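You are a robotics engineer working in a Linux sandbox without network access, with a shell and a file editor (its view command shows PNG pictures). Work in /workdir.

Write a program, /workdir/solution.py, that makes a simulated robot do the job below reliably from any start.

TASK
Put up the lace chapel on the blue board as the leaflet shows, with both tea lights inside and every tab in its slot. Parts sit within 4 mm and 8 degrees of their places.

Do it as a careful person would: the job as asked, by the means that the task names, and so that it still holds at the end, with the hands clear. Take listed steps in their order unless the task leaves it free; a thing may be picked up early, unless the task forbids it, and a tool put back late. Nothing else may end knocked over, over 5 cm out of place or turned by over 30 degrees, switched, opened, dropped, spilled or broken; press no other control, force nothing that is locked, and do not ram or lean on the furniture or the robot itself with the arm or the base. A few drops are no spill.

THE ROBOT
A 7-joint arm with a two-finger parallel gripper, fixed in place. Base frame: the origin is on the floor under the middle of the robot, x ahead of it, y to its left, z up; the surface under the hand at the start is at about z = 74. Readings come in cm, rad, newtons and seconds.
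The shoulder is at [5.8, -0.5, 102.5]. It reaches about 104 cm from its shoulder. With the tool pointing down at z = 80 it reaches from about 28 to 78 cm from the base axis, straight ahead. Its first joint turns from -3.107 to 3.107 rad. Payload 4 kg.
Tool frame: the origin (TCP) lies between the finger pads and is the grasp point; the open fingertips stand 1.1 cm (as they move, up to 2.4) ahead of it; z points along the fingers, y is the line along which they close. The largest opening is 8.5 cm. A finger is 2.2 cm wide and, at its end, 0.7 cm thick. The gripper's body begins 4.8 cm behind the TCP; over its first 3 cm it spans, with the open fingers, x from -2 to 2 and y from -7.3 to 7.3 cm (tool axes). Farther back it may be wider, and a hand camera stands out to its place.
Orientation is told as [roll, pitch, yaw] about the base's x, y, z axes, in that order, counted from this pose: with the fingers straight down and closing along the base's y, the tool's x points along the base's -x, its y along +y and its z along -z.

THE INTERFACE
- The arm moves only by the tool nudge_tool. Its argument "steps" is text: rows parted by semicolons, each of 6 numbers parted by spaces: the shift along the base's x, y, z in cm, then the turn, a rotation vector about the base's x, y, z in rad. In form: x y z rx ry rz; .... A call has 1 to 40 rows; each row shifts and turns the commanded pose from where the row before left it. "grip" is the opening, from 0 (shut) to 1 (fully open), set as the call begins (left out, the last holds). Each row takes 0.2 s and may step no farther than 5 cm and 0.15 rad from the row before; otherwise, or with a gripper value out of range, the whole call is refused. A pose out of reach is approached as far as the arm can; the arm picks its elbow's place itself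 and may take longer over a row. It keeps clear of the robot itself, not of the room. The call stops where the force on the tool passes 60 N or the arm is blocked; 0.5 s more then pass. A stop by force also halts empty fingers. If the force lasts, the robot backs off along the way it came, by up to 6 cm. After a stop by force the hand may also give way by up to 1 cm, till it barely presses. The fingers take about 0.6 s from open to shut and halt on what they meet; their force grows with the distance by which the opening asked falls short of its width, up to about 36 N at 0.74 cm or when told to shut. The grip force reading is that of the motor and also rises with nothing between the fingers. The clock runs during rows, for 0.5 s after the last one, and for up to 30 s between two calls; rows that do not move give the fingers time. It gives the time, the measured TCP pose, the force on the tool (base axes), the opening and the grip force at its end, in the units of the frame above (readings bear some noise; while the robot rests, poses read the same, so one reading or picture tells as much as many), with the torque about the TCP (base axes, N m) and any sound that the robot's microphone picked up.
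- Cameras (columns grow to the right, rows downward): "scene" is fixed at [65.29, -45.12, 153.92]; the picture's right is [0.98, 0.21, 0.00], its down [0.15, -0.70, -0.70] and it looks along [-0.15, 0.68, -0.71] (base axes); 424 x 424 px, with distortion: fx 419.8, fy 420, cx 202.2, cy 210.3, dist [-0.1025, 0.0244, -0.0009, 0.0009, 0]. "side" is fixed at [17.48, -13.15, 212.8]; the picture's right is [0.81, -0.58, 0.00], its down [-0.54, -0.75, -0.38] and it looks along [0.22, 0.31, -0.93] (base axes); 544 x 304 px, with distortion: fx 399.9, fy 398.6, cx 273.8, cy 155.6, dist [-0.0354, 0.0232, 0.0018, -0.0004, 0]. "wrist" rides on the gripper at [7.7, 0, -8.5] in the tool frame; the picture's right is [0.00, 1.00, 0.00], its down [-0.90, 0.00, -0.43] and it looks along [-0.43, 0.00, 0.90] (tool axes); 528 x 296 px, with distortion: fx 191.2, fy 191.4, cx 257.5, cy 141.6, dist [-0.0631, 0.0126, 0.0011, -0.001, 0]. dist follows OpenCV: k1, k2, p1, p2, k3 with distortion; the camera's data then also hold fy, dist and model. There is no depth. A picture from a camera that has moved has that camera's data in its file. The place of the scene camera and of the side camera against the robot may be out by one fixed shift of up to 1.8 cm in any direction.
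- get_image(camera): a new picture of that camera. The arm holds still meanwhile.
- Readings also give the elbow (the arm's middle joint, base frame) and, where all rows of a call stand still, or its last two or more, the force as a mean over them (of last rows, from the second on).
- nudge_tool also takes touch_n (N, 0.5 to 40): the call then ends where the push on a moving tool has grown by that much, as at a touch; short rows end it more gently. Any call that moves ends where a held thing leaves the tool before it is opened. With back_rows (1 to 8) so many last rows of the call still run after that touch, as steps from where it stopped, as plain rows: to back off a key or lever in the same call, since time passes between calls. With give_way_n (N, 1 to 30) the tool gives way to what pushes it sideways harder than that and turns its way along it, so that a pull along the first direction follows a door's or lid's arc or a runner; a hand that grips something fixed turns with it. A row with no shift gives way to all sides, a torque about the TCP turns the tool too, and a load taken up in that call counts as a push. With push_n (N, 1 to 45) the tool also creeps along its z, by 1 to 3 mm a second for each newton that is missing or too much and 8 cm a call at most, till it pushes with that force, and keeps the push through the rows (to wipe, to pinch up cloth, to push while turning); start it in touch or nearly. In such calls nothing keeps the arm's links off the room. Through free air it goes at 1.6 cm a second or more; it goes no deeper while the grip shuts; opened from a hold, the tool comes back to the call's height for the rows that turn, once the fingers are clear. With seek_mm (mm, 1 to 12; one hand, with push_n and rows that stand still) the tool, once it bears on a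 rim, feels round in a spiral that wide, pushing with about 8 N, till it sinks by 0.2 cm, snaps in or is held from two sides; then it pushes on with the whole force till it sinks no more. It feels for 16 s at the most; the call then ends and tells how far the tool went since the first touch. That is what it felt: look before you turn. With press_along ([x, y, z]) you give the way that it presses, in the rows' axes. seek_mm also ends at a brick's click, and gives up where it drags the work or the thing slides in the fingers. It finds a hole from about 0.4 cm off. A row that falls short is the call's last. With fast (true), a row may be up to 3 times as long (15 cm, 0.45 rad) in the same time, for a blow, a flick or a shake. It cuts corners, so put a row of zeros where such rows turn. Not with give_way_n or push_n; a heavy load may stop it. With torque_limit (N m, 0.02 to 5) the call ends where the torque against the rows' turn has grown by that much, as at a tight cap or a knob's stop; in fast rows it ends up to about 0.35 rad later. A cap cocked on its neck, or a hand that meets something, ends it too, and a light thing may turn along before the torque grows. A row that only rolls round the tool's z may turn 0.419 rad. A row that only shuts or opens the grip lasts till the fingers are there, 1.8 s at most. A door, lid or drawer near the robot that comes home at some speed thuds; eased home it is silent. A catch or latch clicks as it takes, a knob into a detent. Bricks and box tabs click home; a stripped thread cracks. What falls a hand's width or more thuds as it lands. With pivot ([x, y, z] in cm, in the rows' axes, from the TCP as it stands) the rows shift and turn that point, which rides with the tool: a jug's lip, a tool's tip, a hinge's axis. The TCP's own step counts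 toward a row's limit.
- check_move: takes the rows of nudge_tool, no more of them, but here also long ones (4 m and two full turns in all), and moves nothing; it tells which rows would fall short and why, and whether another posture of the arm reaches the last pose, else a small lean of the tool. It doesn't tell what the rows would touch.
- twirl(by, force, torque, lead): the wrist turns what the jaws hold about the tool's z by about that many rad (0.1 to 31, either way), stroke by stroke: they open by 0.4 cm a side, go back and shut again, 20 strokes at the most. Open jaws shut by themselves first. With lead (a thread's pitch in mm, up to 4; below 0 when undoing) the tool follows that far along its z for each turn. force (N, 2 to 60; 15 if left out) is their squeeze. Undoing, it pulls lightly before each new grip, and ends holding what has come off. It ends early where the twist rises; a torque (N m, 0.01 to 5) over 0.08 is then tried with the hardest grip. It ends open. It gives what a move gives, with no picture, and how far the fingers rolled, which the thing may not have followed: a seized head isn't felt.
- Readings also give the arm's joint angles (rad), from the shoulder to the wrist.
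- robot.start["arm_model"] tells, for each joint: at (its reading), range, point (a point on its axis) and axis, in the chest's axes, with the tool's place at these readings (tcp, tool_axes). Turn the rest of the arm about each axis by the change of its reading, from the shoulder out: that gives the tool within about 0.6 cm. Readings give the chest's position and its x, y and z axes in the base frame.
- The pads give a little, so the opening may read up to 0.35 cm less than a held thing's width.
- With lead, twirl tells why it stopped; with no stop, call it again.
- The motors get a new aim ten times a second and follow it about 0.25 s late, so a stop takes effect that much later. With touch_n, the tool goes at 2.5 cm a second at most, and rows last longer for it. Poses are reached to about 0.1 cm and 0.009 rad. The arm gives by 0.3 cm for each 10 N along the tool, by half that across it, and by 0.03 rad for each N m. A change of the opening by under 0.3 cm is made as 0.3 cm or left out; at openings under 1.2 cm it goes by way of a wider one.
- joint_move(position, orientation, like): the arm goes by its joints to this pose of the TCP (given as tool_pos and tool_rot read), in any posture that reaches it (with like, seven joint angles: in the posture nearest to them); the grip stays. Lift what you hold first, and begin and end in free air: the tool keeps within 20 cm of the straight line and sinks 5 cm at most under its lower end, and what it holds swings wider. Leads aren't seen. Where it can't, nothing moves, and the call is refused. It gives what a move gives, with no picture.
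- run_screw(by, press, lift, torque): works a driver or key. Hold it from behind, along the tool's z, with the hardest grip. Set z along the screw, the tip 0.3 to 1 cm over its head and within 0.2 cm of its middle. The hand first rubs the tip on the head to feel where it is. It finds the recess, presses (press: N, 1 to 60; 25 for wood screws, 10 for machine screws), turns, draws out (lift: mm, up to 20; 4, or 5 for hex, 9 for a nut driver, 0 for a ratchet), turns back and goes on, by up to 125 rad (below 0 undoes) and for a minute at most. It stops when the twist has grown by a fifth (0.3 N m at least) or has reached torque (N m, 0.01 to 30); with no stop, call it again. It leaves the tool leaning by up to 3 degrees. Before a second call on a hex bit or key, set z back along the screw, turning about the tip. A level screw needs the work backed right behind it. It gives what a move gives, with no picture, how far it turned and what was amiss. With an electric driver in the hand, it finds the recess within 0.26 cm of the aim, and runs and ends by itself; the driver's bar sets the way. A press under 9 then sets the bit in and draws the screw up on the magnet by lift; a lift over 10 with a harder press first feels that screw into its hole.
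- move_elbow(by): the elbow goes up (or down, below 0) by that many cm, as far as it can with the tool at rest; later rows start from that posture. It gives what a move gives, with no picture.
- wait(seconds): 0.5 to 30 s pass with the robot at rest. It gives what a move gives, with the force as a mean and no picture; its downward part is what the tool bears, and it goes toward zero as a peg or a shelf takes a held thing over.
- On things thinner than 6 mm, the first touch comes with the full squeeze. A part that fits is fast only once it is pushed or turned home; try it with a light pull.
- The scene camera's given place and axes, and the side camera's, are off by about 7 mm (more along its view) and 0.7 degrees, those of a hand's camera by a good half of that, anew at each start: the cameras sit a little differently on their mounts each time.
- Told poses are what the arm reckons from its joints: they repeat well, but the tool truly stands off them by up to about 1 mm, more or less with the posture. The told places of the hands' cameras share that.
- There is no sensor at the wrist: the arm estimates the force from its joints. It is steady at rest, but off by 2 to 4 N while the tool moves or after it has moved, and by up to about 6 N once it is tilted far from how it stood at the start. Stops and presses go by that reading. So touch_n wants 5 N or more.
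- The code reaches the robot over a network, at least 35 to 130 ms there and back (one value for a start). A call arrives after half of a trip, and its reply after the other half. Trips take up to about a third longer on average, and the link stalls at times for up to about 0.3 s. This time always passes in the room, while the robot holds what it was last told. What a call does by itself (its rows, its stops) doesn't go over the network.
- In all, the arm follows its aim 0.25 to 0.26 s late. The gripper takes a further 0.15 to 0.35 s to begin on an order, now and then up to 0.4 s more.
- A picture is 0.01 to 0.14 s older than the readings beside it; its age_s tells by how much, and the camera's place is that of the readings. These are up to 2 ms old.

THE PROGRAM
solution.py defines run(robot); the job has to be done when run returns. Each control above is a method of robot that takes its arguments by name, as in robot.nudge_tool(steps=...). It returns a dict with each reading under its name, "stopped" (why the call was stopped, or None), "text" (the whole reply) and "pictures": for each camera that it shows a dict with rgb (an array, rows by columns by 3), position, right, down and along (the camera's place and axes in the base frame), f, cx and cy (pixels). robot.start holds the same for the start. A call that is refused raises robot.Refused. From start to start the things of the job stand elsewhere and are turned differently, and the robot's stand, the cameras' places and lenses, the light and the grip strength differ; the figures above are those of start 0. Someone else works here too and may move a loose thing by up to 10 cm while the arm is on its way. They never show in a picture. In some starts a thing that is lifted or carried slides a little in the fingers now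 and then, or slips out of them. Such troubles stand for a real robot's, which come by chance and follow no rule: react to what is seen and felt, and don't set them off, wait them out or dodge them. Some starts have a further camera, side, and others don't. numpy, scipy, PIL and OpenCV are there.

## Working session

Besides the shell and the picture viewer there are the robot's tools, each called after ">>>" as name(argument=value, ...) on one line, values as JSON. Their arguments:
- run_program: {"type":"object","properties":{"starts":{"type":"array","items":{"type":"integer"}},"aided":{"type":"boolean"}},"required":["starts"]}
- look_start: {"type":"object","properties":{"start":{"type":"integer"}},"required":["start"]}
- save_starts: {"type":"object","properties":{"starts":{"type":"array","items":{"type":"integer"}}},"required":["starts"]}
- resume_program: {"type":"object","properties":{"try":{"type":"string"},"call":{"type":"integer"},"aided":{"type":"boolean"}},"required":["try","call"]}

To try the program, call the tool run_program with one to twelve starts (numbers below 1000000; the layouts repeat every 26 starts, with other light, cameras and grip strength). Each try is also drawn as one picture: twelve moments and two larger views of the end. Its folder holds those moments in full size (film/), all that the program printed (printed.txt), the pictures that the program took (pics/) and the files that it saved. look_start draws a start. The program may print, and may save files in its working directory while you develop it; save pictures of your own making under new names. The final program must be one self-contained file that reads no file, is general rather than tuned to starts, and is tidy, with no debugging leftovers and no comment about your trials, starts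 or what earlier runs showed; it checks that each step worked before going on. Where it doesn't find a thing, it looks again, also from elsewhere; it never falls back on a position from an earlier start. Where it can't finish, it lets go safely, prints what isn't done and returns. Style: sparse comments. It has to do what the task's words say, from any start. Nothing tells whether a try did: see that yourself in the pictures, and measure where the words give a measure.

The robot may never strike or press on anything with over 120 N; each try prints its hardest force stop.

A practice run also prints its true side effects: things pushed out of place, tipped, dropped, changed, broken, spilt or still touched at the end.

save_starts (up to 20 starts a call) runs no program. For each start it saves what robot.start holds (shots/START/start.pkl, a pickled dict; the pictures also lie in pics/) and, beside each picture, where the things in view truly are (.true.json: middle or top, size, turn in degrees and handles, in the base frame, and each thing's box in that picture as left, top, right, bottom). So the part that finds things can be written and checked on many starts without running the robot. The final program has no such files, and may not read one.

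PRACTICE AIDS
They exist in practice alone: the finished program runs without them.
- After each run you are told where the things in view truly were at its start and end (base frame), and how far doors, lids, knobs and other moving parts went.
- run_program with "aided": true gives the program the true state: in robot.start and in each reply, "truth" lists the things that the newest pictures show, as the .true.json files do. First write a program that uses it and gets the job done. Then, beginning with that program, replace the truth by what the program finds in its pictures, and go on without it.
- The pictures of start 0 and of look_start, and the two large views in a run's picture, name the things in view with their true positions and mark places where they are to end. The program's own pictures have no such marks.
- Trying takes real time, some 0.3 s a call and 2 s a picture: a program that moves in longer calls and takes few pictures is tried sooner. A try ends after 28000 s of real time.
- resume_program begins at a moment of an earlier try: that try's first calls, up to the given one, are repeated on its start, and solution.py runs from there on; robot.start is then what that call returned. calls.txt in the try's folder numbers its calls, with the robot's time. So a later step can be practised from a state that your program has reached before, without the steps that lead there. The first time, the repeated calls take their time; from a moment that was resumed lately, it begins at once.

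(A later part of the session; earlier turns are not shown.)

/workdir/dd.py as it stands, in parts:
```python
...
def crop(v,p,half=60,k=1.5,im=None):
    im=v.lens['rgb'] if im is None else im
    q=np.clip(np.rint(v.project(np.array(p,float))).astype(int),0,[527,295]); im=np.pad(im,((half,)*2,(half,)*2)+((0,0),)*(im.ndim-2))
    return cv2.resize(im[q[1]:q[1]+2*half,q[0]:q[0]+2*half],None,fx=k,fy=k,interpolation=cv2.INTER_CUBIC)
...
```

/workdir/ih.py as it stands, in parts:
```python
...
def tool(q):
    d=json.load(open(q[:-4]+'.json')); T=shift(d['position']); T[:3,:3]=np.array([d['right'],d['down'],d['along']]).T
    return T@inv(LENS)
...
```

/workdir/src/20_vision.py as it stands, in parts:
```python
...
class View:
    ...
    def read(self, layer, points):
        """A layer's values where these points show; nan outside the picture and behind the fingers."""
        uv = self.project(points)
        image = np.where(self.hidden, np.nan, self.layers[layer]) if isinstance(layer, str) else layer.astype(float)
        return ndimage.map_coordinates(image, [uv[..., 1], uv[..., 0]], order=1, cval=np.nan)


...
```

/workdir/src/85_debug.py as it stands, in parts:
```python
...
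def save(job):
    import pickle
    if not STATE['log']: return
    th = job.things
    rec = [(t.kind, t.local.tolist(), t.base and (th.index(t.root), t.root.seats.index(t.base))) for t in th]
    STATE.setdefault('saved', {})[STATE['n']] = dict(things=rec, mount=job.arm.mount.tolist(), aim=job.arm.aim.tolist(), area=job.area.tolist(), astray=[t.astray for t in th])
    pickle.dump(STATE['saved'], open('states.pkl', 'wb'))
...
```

View /workdir/v/a.png

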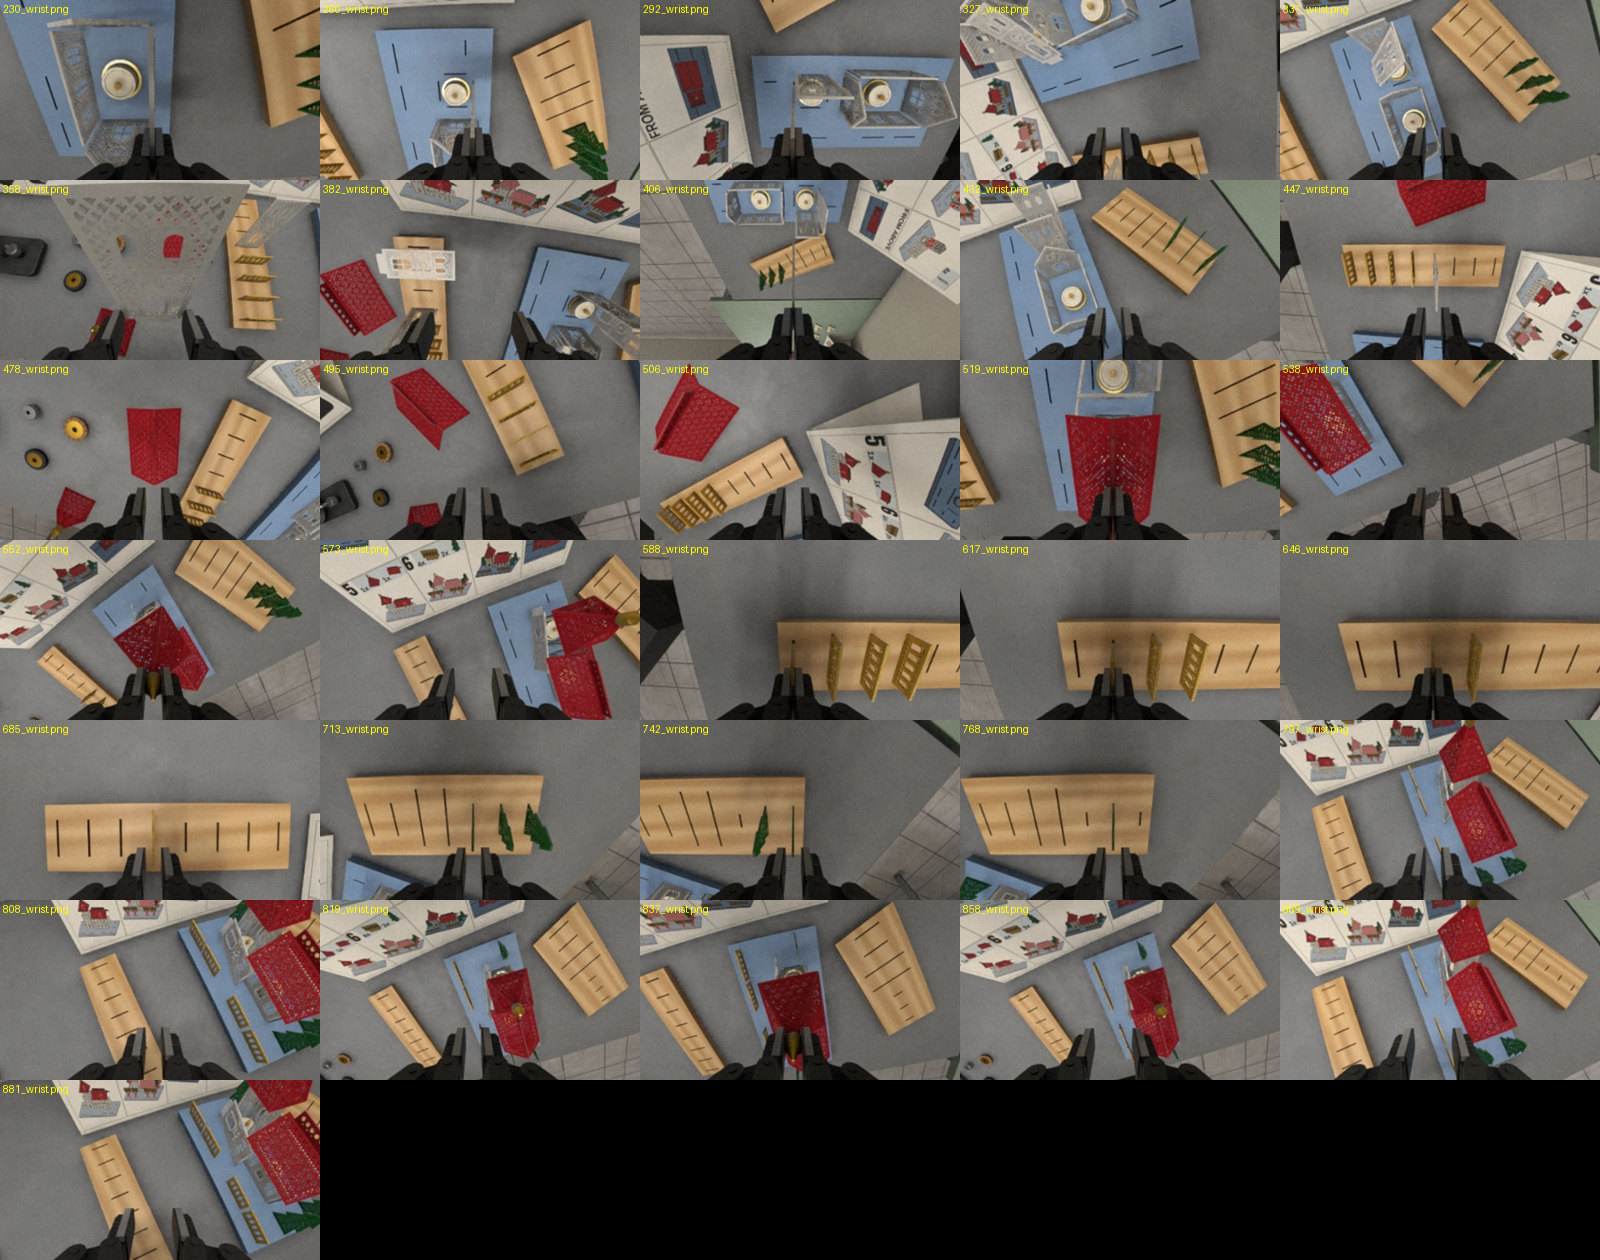

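```bash
cd /workdir && rm -f v/a.png; cat > sq.py <<'E'
from ih import *
from PIL import ImageDraw
d=sys.argv[1]; ks=list(map(int,sys.argv[2:]))
im=Image.new('RGB',(1600,260*((len(ks)+3)//4)))
for i,k in enumerate(ks):
    p=d+'/%03d_wrist.png'%k; T=tool(p); print(k,T[:3,3].round(2),T[:3,2].round(2),T[:3,0].round(2))
    a=Image.open(p).convert('RGB').crop((64,0,464,260)); ImageDraw.Draw(a).text((3,3),str(k),fill='yellow'); im.paste(a,(400*(i%4),260*(i//4)))
im.save('v/a.png')
E
python3 sq.py keep/pics676 318 324 406 408 426 428 430 432 435 437 440 443 454 457 459 517 519 549 567 573
```

```text
318 [40.93 45.36 88.69] [-0.  0. -1.] [-0.75  0.66  0.  ]
324 [ 54.78  23.26 100.11] [ 0.  0. -1.] [0.9  0.44 0.  ]
406 [ 57.95  25.07 110.98] [ 0.3  -0.31 -0.9 ] [-0.63  0.64 -0.44]
408 [57.78 25.01 93.95] [ 0.3  -0.31 -0.9 ] [-0.63  0.65 -0.44]
426 [54.49 19.72 98.79] [ 0.  0. -1.] [0.92 0.39 0.  ]
428 [61.33 40.17 92.81] [-0. -0. -1.] [ 0.92 -0.39 -0.  ]
430 [47.78 35.61 92.03] [ 0.31  0.14 -0.94] [0.87 0.36 0.34]
432 [51.37  8.12 91.87] [ 0.6   0.25 -0.76] [0.7  0.3  0.65]
435 [61.46  5.33 92.7 ] [ 0. -0. -1.] [0.92 0.39 0.  ]
437 [42.04 32.8  92.01] [ 0.59  0.25 -0.77] [0.71 0.3  0.64]
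440 [48.79 22.52 93.5 ] [ 0.59  0.25 -0.77] [0.71 0.3  0.64]
443 [47.82 18.   91.98] [ 0.6   0.25 -0.76] [-0.4   0.91 -0.02]
454 [38.48 42.3  88.64] [ 0.  0. -1.] [-0.75  0.66 -0.  ]
457 [ 60.14  26.72 104.3 ] [-0. -0. -1.] [ 0.72  0.7  -0.  ]
459 [60.2  26.83 91.3 ] [ 0. -0. -1.] [ 0.72  0.7  -0.  ]
517 [ 54.55  17.34 101.88] [-0.01 -0.01 -1.  ] [ 0.72  0.69 -0.01]
519 [54.51 17.36 90.85] [-0.01 -0.01 -1.  ] [ 0.72  0.69 -0.01]
549 [ 6.71 45.75 83.31] [ 0.  0. -1.] [-0.05  1.   -0.  ]
567 [ 62.21  24.74 101.01] [ 0.  0. -1.] [0.98 0.19 0.  ]
573 [49.99 37.48 98.44] [ 0.31  0.14 -0.94] [0.86 0.38 0.34]
```

View /workdir/v/a.png

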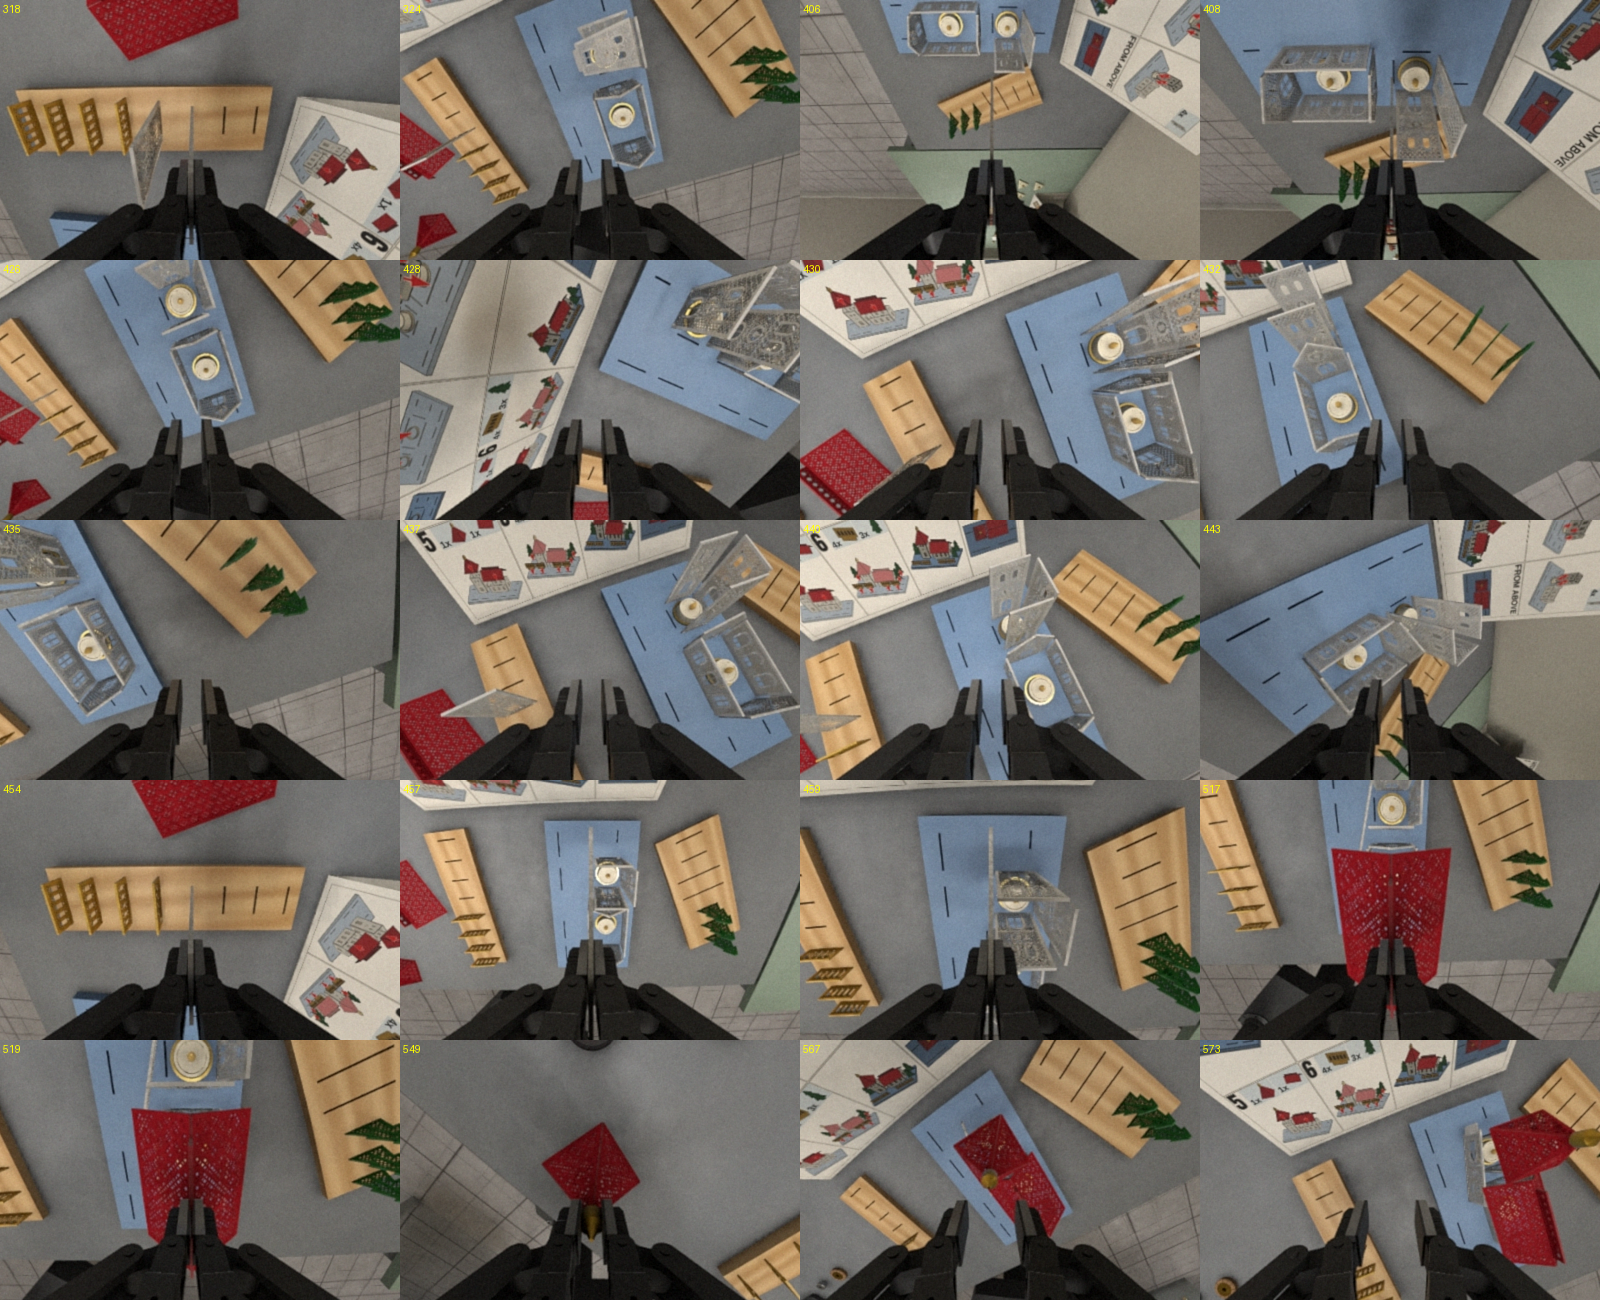

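```bash
cd /workdir && cat src/25_fallen.py; cat x/cock.py
```

```text
# ---------------------------------------------------------------- finding a part in any attitude

def free_seats(things, kinds):
    taken = [thing.base for thing in things]
    return [seat for plate in things for seat in plate.seats if seat.kind in kinds and seat not in taken]


def open_slots(things):
    return [seat.bodies[0] for seat in free_seats(things, PANELS)]


def evidence(view, kind, things):
    """1 where a pixel looks like a part of this kind that is not among the things, -1 where it is bare, else 0."""
    def cover(*kinds):
        return grown(view.draw([body for thing in things if thing.kind in kinds for body in
                                ([carry(thing.pose, hull('spire'))] if thing.kind == 'spire' else thing.bodies)]))

    layers, covered = view.layers, cover('leaflet', *HEIGHT)
    light = cv2.GaussianBlur(layers['light'], (0, 0), 0.7)
    warm = cv2.GaussianBlur(layers['r'] - layers['b'], (0, 0), 0.7) / (3 * light + 0.1)
    sure = ~view.fingers
    slots = grown(view.draw([slot[4:] for slot in open_slots(things)]))
    rings = view.draw([carry(seat.pose, circle(2.9, 0.2)) for plate in things for seat in plate.seats
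                       if seat.kind == 'tea light'])
    if kind == 'fence':
        blue = view.decks & cover('board') & (1 - covered)
        shown = np.select([cover('narrow rack', 'wide rack') > 0, blue > 0], [layers['gold'], ramp(warm, -0.02, 0.03)],
                          layers['yellow'] * grown(layers['gold'], 15))
        explained = cover(kind, 'leaflet', 'tea light', 'roof', 'spire') | rings
    elif kind in ('fir', 'roof', 'spire'):
        shown = layers['green' if kind == 'fir' else 'red']
        explained = cover('leaflet', *([kind] if kind == 'fir' else ['roof', 'spire']))
    else:
        if kind == 'tea light':
            tint, sign = ramp(warm, 0.17, 0.14), ramp(warm, 0.025, 0.05)
        else:
            rough = cv2.GaussianBlur(abs(light - cv2.medianBlur(light, 5)), (0, 0), 1.3) / np.sqrt(light + 0.1)
            tint = ramp(warm, 0.14, 0.1) * ramp(light, 0.45, 0.65)
            sign = 1 - grown(ramp(rough / (np.median(rough[sure]) + 1e-4), 3, 1.8))
        decks = 1 - grown(1 - view.decks)
        shown = tint * ramp(warm, -0.09, -0.05) * np.maximum.reduce([sign, ramp(light, 1.4, 1.7), decks]) * (1 - slots)
        sure, explained = sure & (cover(*PLATES) == decks), covered
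    shown = cv2.morphologyEx((shown * (1 - explained)).astype(np.float32), cv2.MORPH_CLOSE,
                             np.ones([9 if kind == 'fence' else 5] * 2))
    return cv2.GaussianBlur(sure * (shown * (1 - explained) - (1 - shown) * (1 - (covered | slots))), (0, 0), 0.6)


def mark_evidence(views, kind, things):
    for view in views:
        view.decks = view.draw([thing.bodies[0][4:] for thing in things if thing.kind in PLATES])
        view.hide([body for thing in things if thing.kind in ('roof', 'spire', 'leaflet') for body in thing.bodies])
        view.layers[kind] = evidence(view, kind, things)


def rim_marks(view, T, kind, reach):
    """Finds the outermost change of colour across each point of a silhouette where the evidence for the part ends."""
    points, tangents, across = silhouette(view, T, kind)
    spots, along, across = carry(T, points), tangents @ T[:3, :3].T, across @ T[:3, :3].T
    offsets = np.arange(-reach - 0.28, reach + 0.29, 0.04)
    *colours, found = [np.nan_to_num(profiles(view, view.layers[layer], spots, along, across, offsets, 0.25))
                       for layer in ('r', 'g', 'b', kind)]
    change = norm(ndimage.gaussian_filter1d(colours, 1.2, order=1, mode='nearest'), axis=0)
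    peaks = (change * (change == ndimage.maximum_filter1d(change, 5)))[:, 7:-7]
    peaks *= (np.maximum(found[:, :-14], found[:, 4:-10]) > 0.1) & (found[:, 14:] < -0.3)
    peaks = peaks > 0.004 + 0.5 * peaks.max(1, keepdims=True)
    seen = spots + across * offsets[-8 - peaks[:, ::-1].argmax(1), None]
    visible = (abs(found[:, len(offsets) // 2 + 7]) > 0.3) & ~view.sunk(spots)
    return Marks(view, points, tangents, seen, visible, peaks.any(1))


def overlap(views, kind, T):
    """How well a part's silhouettes coincide with the evidence near them, from 0 to 1."""
    common, either = 0, 300
    for view in views:
        bodies = Thing(kind, T).bodies
        for body in bodies:
            body[view.sunk(body), 2] = TABLE + DECK
        inside, found = view.draw(bodies), view.layers[kind]
        common += found[inside > 0].clip(0).sum()
        either += found[grown(inside, 25) > 0].clip(0).sum() - found[inside > 0].clip(None, 0).sum()
    return common / either


def absent(views, part):
    """Whether the views show bare ground where a panel should stand."""
    found = np.concatenate([[0]] + [view.layers[part.kind][view.draw(part.bodies[1:]) > 0] for view in views])
    trace('presence', part.kind, '%.2f' % (found.sum() / (abs(found).sum() + 200)), int(abs(found).sum()))
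    return found.sum() < -0.6 * (abs(found).sum() + 200)


class Volume:
    """The views' evidence for a part, less that of earlier views, gathered on a grid of cells round a point."""

    def __init__(self, views, earlier, kind, things, centre, span):
        self.cell = max(0.25, span / 100)
        self.origin, self.middle = np.r_[centre[:2] - span, TABLE - 1], middle(kind)
        self.points = 0.94 * (cloud(kind) - self.middle)
        shape = (np.array([2 * span, 2 * span, 24]) / self.cell).astype(int)
        grid = np.moveaxis(np.indices(shape, np.float32), 0, -1)
        grid *= self.cell
        grid += self.origin

        def mean(group, points):
            return sum(np.nan_to_num(v.read(v.layers[kind], points)) * ~v.sunk(points) / len(group) for v in group)

        self.values = piecemeal(lambda slab: mean(views, slab) - np.maximum(mean(earlier, slab), 0), grid, 3)
        self.values[(grid[..., 2] < TABLE - 0.2) | (norm(grid[:, :, :1, :2], axis=-1) < 22)] = -2
        lonely = KDTree(clouds(things)[:, :2]).query(grid[:, :, :1, :2])[0]
        self.values[(lonely > 12) & (grid[..., 2] > TABLE + 11) | (lonely > 35)] = -2

        def fill(body, margin, value):
            box = tuple(map(slice, self.index(body.min(0) - 1), self.index(body.max(0) + 1)))
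            self.values[box][outside(body, grid[box]) < margin] = value

        for thing in things:
            for body in thing.bodies:
                fill(body, *((-0.2, -2) if thing.kind in PLATES else (0.02, -0.3)))
        for slot in open_slots(things):
            fill(slot, 0.25, 0.1)

    def index(self, points):
        return np.clip(np.rint((points - self.origin) / self.cell).astype(int), 0, np.array(self.values.shape) - 1)

    def score(self, turns, middles, stride=1):
        index = self.index(self.points[::stride] @ np.swapaxes(turns, -1, -2) + middles[..., None, :])
        return self.values[index[..., 0], index[..., 1], index[..., 2]].mean(-1)

    def guesses(self, level=None):
        """Poses that suit the evidence, from random ones that are improved step by step; flat ones if at a level."""
        random = np.random.default_rng(0)
        odds = np.maximum(ndimage.uniform_filter(np.maximum(self.values, 0) ** 3, 9), 1e-12).ravel()
        cells = np.unravel_index(random.choice(len(odds), 40000, p=odds / odds.sum()), self.values.shape)
        middles, turns = self.origin + self.cell * np.transpose(cells), Rotation.random(40000, random).as_matrix()
        stride, free = len(self.points) // 50 + 1, np.isin(ANY, LEVEL if level else ANY)
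        if level:
            middles[:, 2] = level + THICK / 2
            turns = Rotation.from_rotvec(random.uniform(-PI, PI, (40000, 1)) * Z).as_matrix() @ turn(PI / 2 * X)[:3, :3]
        for keep, rounds, size in ((3000, 30, 0.7), (600, 100, 0.4), (150, 200, 0.2)):
            scores = piecemeal(lambda i: self.score(turns[i], middles[i], stride), np.arange(len(turns)), 3000)
            best = np.argsort(-scores)[:keep]
            turns, middles, stride = turns[best], middles[best], stride if keep > 150 else 1
            scores = self.score(turns, middles, stride)
            for _ in range(rounds):
                step = size * free * random.normal(size=(keep, 6)) * random.random((keep, 6)) ** 2
                tried = Rotation.from_rotvec(step[:, 3:] * 0.6).as_matrix() @ turns, middles + 2 * step[:, :3]
                new = self.score(*tried, stride)
                up = new > scores
                turns[up], middles[up], scores[up] = tried[0][up], tried[1][up], new[up]
        return [shift(spot) @ turn(Rotation.from_matrix(R).as_rotvec()) @ shift(-self.middle)
                for spot, R in zip(middles, turns)]


def apart(kind, A, B):
    """How far a part's corners lie apart in two poses, whichever way round it is."""
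    return min(norm(carry(A, hull(kind)) - carry(T, hull(kind)), axis=1).max() for T in B @ symmetries(kind))


def oddness(kind, T, things):
    """Above 0 for a pose in which a part would float or be sunk into a plate."""
    points = carry(T, cloud(kind))
    sunk = np.zeros(len(points), bool)
    for plate in [thing for thing in things if thing.kind in PLATES]:
        sunk |= (abs(carry(inv(plate.pose), points)) < np.r_[PLATES[plate.kind], DECK] - 0.4).all(1)
        for seat in [seat for seat in plate.seats if seat.kind in PANELS]:
            sunk &= (abs(carry(inv(seat.pose), points))[:, :2] > [PANELS[seat.kind][0][0] + 0.35, 0.5]).any(1)
    support = min(points[:, 2].min() - TABLE, KDTree(clouds(things)).query(points)[0].min())
    return min(1.5, 0.05 * sunk.sum()) + 0.5 * (support > 1.5)


def find_fallen(views, earlier, kind, things, centre, span=18, hints=()):
    """A score, over 1 for a clear sighting, and the likeliest pose of a part that is not among the things.
    What already showed in the earlier views is something else."""
    mark_evidence(views, kind, things)
    volume = Volume(views, earlier, kind, things, centre, span)
    pivot = shift(np.concatenate(pieces(kind)).max(0) * Z / 2)
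    seats = free_seats(things, [kind])

    def fitted(T):
        T, count, _, share = refine(views, kind, T, reaches=(0.8, 0.5, 0.3, 0.2, 0.15), prior=0.3, free=ANY)
        score = share * min(1, count / 80) + overlap(views, kind, T)
        if kind == 'tea light':
            score *= 0.8 + 0.4 * np.mean([np.nan_to_num(view.read('yellow', carry(T, [2.4 * Z]))) for view in views])
        score += max([0] + [0.25 if apart(kind, T, seat.pose) < 0.5 else 0.14 * in_slot(seat, T) for seat in seats])
        score -= oddness(kind, T, things) + overlap(earlier, kind, T)
        trace('   fit %.2f' % score, count, round(share, 2), T[:3, 3].round(1), T[:3, 2].round(2), 'old %.2f' % overlap(earlier, kind, T))
        return score, T

    def best(poses, count):
        guesses = []
        for T in sorted(poses, key=lambda T: oddness(kind, T, things) - overlap(views, kind, T)):
            if len(guesses) < count and all(apart(kind, T, other) > 0.8 for other in guesses):
                guesses.append(T)
        first = max(map(fitted, guesses), key=itemgetter(0))
        turned = [first[1] @ pivot @ turn(quarters * PI / 2 * Y) @ inv(pivot) for quarters in range(4)]
        return max([first, *map(fitted, turned)], key=itemgetter(0))

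    found = [best([*volume.guesses(), *hints, *[raised(seat.pose, 0.9) for seat in seats]], 6)]
    likely = [seat.pose for seat in seats if overlap(views, kind, seat.pose) > 0.2]
    found += map(fitted, likely)
    if kind in PANELS:
        found += [fitted(raised(T, PANELS[kind][0][0] * abs(tilt)) @ turn(tilt * Y))
                  for T in likely for tilt in np.array([-1, -0.5, 0.5, 1]) / max(2, PANELS[kind][0][0])]
        found.append(best(volume.guesses(TABLE) + volume.guesses(TABLE + DECK), 3))
    return max(found, key=itemgetter(0))


def grounded(kind, T, things):
    """A measured pose, set right where the part nearly stands in a slot or lies on the table and the decks."""
    if kind in PANELS and abs(T[2, 1]) < 0.7:
        for seat in free_seats(things, [kind]):
            if in_slot(seat, T):
                twist, error = seat_error(seat, T)
                return seat.pose @ moved(twist, error * [1, 0, 1, 0, 1, 0])
        return T
    if kind == 'tea light' and abs(T[2, 2]) < 0.98:
        T = T @ turn(np.arctan2(T[2, 1], T[2, 0]) * Z)
    points = np.r_[dotted(outline(kind), 0.1)[0], cloud(kind)] if kind in PANELS else cloud(kind)
    points, pivot = carry(T, points) - (kind in PANELS) * THICK / 2 * Z, carry(T, middle(kind))
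    decks = [outside(thing.bodies[0][4:, :2], points[:, :2]) < 0 for thing in things if thing.kind in PLATES]
    room = np.minimum(points[:, 2] - TABLE - DECK * np.any(decks, 0), 0.35)
    lever = np.c_[np.ones(len(points)), np.cross(points - pivot, Z)[:, :2] * (kind in PANELS)]
    fit = linprog(X, np.r_[-lever, lever], np.r_[room, np.full(len(room), 0.35)], bounds=(-1, 1))
    if not fit.success or room.min() == 0.35:
        return T
    return shift(pivot + fit.x[0] * Z) @ turn(np.r_[fit.x[1:], 0] * (kind in PANELS)) @ shift(-pivot) @ T


def seat_error(seat, T):
    """The turn in which a part at this pose sits in a seat, and how far it is off, in the seat's axes."""
    local = inv(seat.pose) @ T
    twist = min(symmetries(seat.kind), key=lambda U: norm(gap(U, local)[3:]))
    return twist, gap(twist, local) * [1, 1, 1, 1, 1, seat.kind != 'tea light']


def in_slot(seat, T):
    """Whether a panel at this pose stands in a slot, be it only with one corner."""
    return seat.kind in PANELS and (abs(seat_error(seat, T)[1]) < [1.6, 0.3, 1.1, 0.12, 0.55, 0.1]).all()

_ins=Job.insert; _done=Counter()
def _cock(job,seat,twist):
    if job.grip.run or _done[seat.kind]>={'fence':2,'gable':1,'long wall':1}.get(seat.kind,0): return _ins(job,seat,twist)
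    _done[seat.kind]+=1; arm,plate=job.arm,seat.base
    rng=np.random.default_rng(int(abs(plate.pose[0,3])*100)+STATE['n']); side=rng.choice([-1,1]); tilt=side*rng.uniform(.5,.9)/2/PANELS[seat.kind][0][0]
    def tool(h): return seat.pose@shift([-side*rng_al,0,h])@turn(tilt*Y)@twist@inv(job.hold)
    rng_al=rng.uniform(.3,.6)
    job.descend(job.reach(plate,inv(plate.pose)@tool(TAB),5),4); job.sight(plate,[arm.look()],seat.local[:3,3])
    arm.follow([tool(TAB+3)]); arm.follow([tool(TAB+1)],pace=.5); arm.follow([tool(TAB-0.1)],pace=.3,free=False)
    trace('FORCED cock',seat.kind); arm.least_opening=0; arm.grip(1.3); raise Dropped('forced')
Job.insert=_cock
```

```bash
cd /workdir && python3 - <<'E'
import glob,collections,numpy as np
rows=[]
for f in sorted(glob.glob('runs/0[3-7]*/log.txt')):
    if int(f[5:8])<38: continue
    L=open(f).read().split('\n')
    for i,l in enumerate(L):
        if ' TRY ' in l and float(l.split()[-1])<=0.7:
            w=L[i-1].split(); rows.append((float(l.split()[-1]),float(w[5]),float(w[7]),f[5:17],l[12:40]))
print(len(rows)); A=np.array([r[:3] for r in rows]); print(np.percentile(A,[0.5,1,5,50,95,99],axis=0))
for r in sorted(rows):
    if r[0]<-0.08 or r[0]>0.15 or r[2]<3: print(r)
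E
```

```text
1171
[[-0.0915  0.2     2.985 ]
 [-0.07    0.2     3.1   ]
 [-0.04    0.21    3.85  ]
 [ 0.      0.35    6.7   ]
 [ 0.305   0.39   10.1   ]
 [ 0.616   0.41   11.2   ]]
(-0.32, 0.23, 3.6, '055_start594', 'TRY long wall 0 0 left -0.32')
(-0.31, 0.24, 4.9, '048_start577', 'TRY fence 0 0 left -0.31')
(-0.25, 0.12, -0.9, '061_start617', 'TRY fence 0 0 left -0.25')
(-0.11, 0.44, 5.5, '041_start538', 'TRY fir 0 0 left -0.11')
(-0.1, 0.26, 4.9, '069_start599', 'TRY fir 0 0 left -0.10')
(-0.1, 0.27, 5.4, '055_start602', 'TRY fir 0 0 left -0.10')
(-0.09, 0.28, 5.3, '038_start525', 'TRY long wall 0 0 left -0.09')
(-0.09, 0.28, 7.6, '041_start538', 'TRY fence 0 0 left -0.09')
(-0.05, 0.3, 2.0, '044_start564', 'TRY long wall 0 0 left -0.05')
(-0.03, 0.33, 1.1, '054_start589', 'TRY tall wall 0 0 left -0.03')
(-0.03, 0.33, 2.6, '048_start576', 'TRY long wall 0 0 left -0.03')
(-0.02, 0.33, 2.6, '047_start564', 'TRY fir 0 0 left -0.02')
(0.0, 0.35, 2.9, '041_start532', 'TRY fir 0 0 left 0.00')
(0.19, 0.34, 5.6, '069_start630', 'TRY fir 0 0 left 0.19')
(0.19, 0.35, 9.8, '038_start530', 'TRY fence 0 0 left 0.19')
(0.21, 0.36, 4.9, '051_start572', 'TRY tall wall 0 0 left 0.21')
(0.21, 0.37, 7.5, '054_start586', 'TRY tall wall 0 0 left 0.21')
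(0.22, 0.38, 4.2, '055_start595', 'TRY long wall 0 0 left 0.22')
(0.23, 0.2, 5.0, '047_start537', 'TRY fence 0 0 left 0.23')
(0.23, 0.37, 7.1, '055_start603', 'TRY fence 0 0 left 0.23')
(0.23, 0.39, 7.5, '038_start530', 'TRY fence 0 0 left 0.23')
(0.24, 0.21, 4.4, '065_start631', 'TRY fence 0 0 left 0.24')
(0.25, 0.2, 3.4, '051_start577', 'TRY tall wall 0 0 left 0.25')
(0.25, 0.4, 6.9, '055_start603', 'TRY fir 0 0 left 0.25')
(0.25, 0.4, 7.1, '065_start631', 'TRY long wall 0 0 left 0.25')
(0.26, 0.21, 4.9, '068_start630', 'TRY fir -0.44 0.0 left 0.26')
(0.26, 0.23, 3.3, '048_start569', 'TRY tall wall 0 0 left 0.26')
(0.27, 0.24, 5.6, '065_start631', 'TRY tall wall 0 0 left 0.27')
(0.28, 0.25, 5.6, '065_start638', 'TRY tall wall 0 0 left 0.28')
(0.29, 0.25, 4.1, '055_start595', 'TRY tall wall 0 0 left 0.29')
(0.29, 0.25, 5.1, '047_start564', 'TRY fir 0 0 left 0.29')
(0.3, 0.25, 3.8, '038_start531', 'TRY fence 0 0 left 0.30')
(0.3, 0.27, 4.6, '067_start599', 'TRY fir 0 0 left 0.30')
(0.3, 0.27, 6.3, '038_start531', 'TRY tall wall 0 0 left 0.30')
(0.31, 0.26, 5.6, '068_start601', 'TRY fir 0.44 0.0 left 0.31')
(0.31, 0.27, 4.7, '038_start531', 'TRY fir 0 0 left 0.31')
(0.31, 0.27, 5.8, '048_start579', 'TRY fence 0 0 left 0.31')
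(0.31, 0.27, 10.3, '044_start562', 'TRY fir 0 0 left 0.31')
(0.31, 0.28, 6.1, '055_start603', 'TRY gable 0 0 left 0.31')
(0.32, 0.26, 5.2, '055_start596', 'TRY fir 0 0 left 0.32')
(0.32, 0.29, 4.3, '041_start537', 'TRY tall wall 0 0 left 0.32')
(0.32, 0.46, 8.1, '055_start594', 'TRY fir 0 0 left 0.32')
(0.33, 0.3, 6.5, '065_start639', 'TRY tall wall 0 0 left 0.33')
(0.35, 0.31, 7.4, '038_start528', 'TRY fir 0 0 left 0.35')
(0.35, 0.31, 9.0, '061_start622', 'TRY fence 0 0 left 0.35')
(0.36, 0.32, 7.5, '065_start638', 'TRY long wall 0 0 left 0.36')
(0.36, 0.34, 7.8, '065_start631', 'TRY fence 0 0 left 0.36')
(0.37, 0.34, 8.5, '044_start562', 'TRY fir 0 0 left 0.37')
(0.38, 0.33, 4.8, '038_start531', 'TRY fir 0 0 left 0.38')
(0.38, 0.33, 6.7, '055_start595', 'TRY gable 0 0 left 0.38')
(0.38, 0.34, 4.6, '041_start535', 'TRY fence 0 0 left 0.38')
(0.38, 0.34, 6.6, '048_start579', 'TRY fir 0 0 left 0.38')
(0.38, 0.35, 6.7, '055_start603', 'TRY tall wall 0 0 left 0.38')
(0.39, 0.36, 6.2, '041_start532', 'TRY fir 0 0 left 0.39')
(0.42, 0.39, 7.0, '074_start623', 'TRY tall wall 0 0 left 0.42')
(0.44, 0.2, 3.1, '047_start537', 'TRY fir 0 0 left 0.44')
(0.45, 0.4, 6.1, '054_start586', 'TRY tall wall 0 0 left 0.45')
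(0.46, 0.21, 4.6, '041_start537', 'TRY fence 0 0 left 0.46')
(0.46, 0.23, 3.6, '048_start579', 'TRY tall wall 0 0 left 0.46')
(0.48, 0.23, 6.0, '055_start595', 'TRY fir 0 0 left 0.48')
(0.48, 0.24, 3.7, '048_start578', 'TRY tall wall 0 0 left 0.48')
(0.48, 0.25, 8.0, '038_start529', 'TRY tall wall 0 0 left 0.48')
(0.49, 0.26, 5.3, '041_start536', 'TRY fence 0 0 left 0.49')
(0.51, 0.26, 4.3, '065_start631', 'TRY fence 0 0 left 0.51')
(0.51, 0.27, 4.3, '054_start589', 'TRY tall wall 0 0 left 0.51')
(0.51, 0.27, 6.5, '038_start529', 'TRY tall wall 0 0 left 0.51')
(0.52, 0.29, 4.5, '055_start597', 'TRY tall wall 0 0 left 0.52')
(0.53, 0.29, 4.0, '041_start539', 'TRY fence 0 0 left 0.53')
(0.53, 0.29, 7.7, '048_start579', 'TRY fence 0 0 left 0.53')
(0.53, 0.3, 5.5, '069_start632', 'TRY fir 0 0 left 0.53')
(0.54, 0.31, 7.9, '055_start599', 'TRY tall wall 0 0 left 0.54')
(0.55, 0.32, 3.1, '065_start638', 'TRY fence 0 0 left 0.55')
(0.56, 0.32, 4.7, '038_start523', 'TRY tall wall 0 0 left 0.56')
(0.56, 0.33, 5.4, '065_start638', 'TRY fence 0 0 left 0.56')
(0.57, 0.32, 6.8, '065_start639', 'TRY tall wall 0 0 left 0.57')
(0.57, 0.34, 7.0, '041_start539', 'TRY tall wall 0 0 left 0.57')
(0.59, 0.34, 9.2, '041_start535', 'TRY fir 0 0 left 0.59')
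(0.59, 0.36, 7.1, '047_start537', 'TRY fence 0 0 left 0.59')
(0.6, 0.36, 7.5, '044_start563', 'TRY fir 0 0 left 0.60')
(0.6, 0.37, 7.1, '051_start577', 'TRY long wall 0 0 left 0.60')
(0.61, 0.37, 7.8, '048_start577', 'TRY gable 0 0 left 0.61')
(0.63, 0.4, 8.7, '048_start578', 'TRY tall wall 0 0 left 0.63')
(0.64, 0.39, 3.3, '068_start631', 'TRY fir 0 0 left 0.64')
(0.64, 0.39, 6.2, '055_start599', 'TRY fir 0 0 left 0.64')
(0.66, 0.22, 4.4, '069_start599', 'TRY fir 0 0 left 0.66')
(0.66, 0.22, 4.8, '055_start601', 'TRY fir 0 0 left 0.66')
(0.66, 0.22, 5.3, '068_start630', 'TRY fir 0 0 left 0.66')
(0.67, 0.22, 3.7, '038_start531', 'TRY fence 0 0 left 0.67')
(0.67, 0.22, 3.8, '044_start564', 'TRY fir 0 0 left 0.67')
(0.67, 0.23, 7.2, '048_start570', 'TRY tall wall 0 0 left 0.67')
(0.68, 0.23, 4.1, '051_start572', 'TRY long wall -0.09 0.0 left')
(0.68, 0.24, 4.1, '061_start622', 'TRY long wall 0 0 left 0.68')
(0.7, 0.25, 5.4, '051_start572', 'TRY long wall 0 0 left 0.70')
```

```bash
cd /workdir && ls src && wc -l src/* solution.py && cmp solution.py keep/final_075.py && grep -n "left < 0.25" -r src
```

```text
10_model.py
20_vision.py
25_fallen.py
30_arm.py
40_job.py
85_debug.py
90_wrap.py
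   386 src/10_model.py
   297 src/20_vision.py
   239 src/25_fallen.py
    94 src/30_arm.py
   994 src/40_job.py
    37 src/85_debug.py
    18 src/90_wrap.py
  1973 solution.py
  4038 total
src/40_job.py:746:        return left < 0.25 or not felt
```

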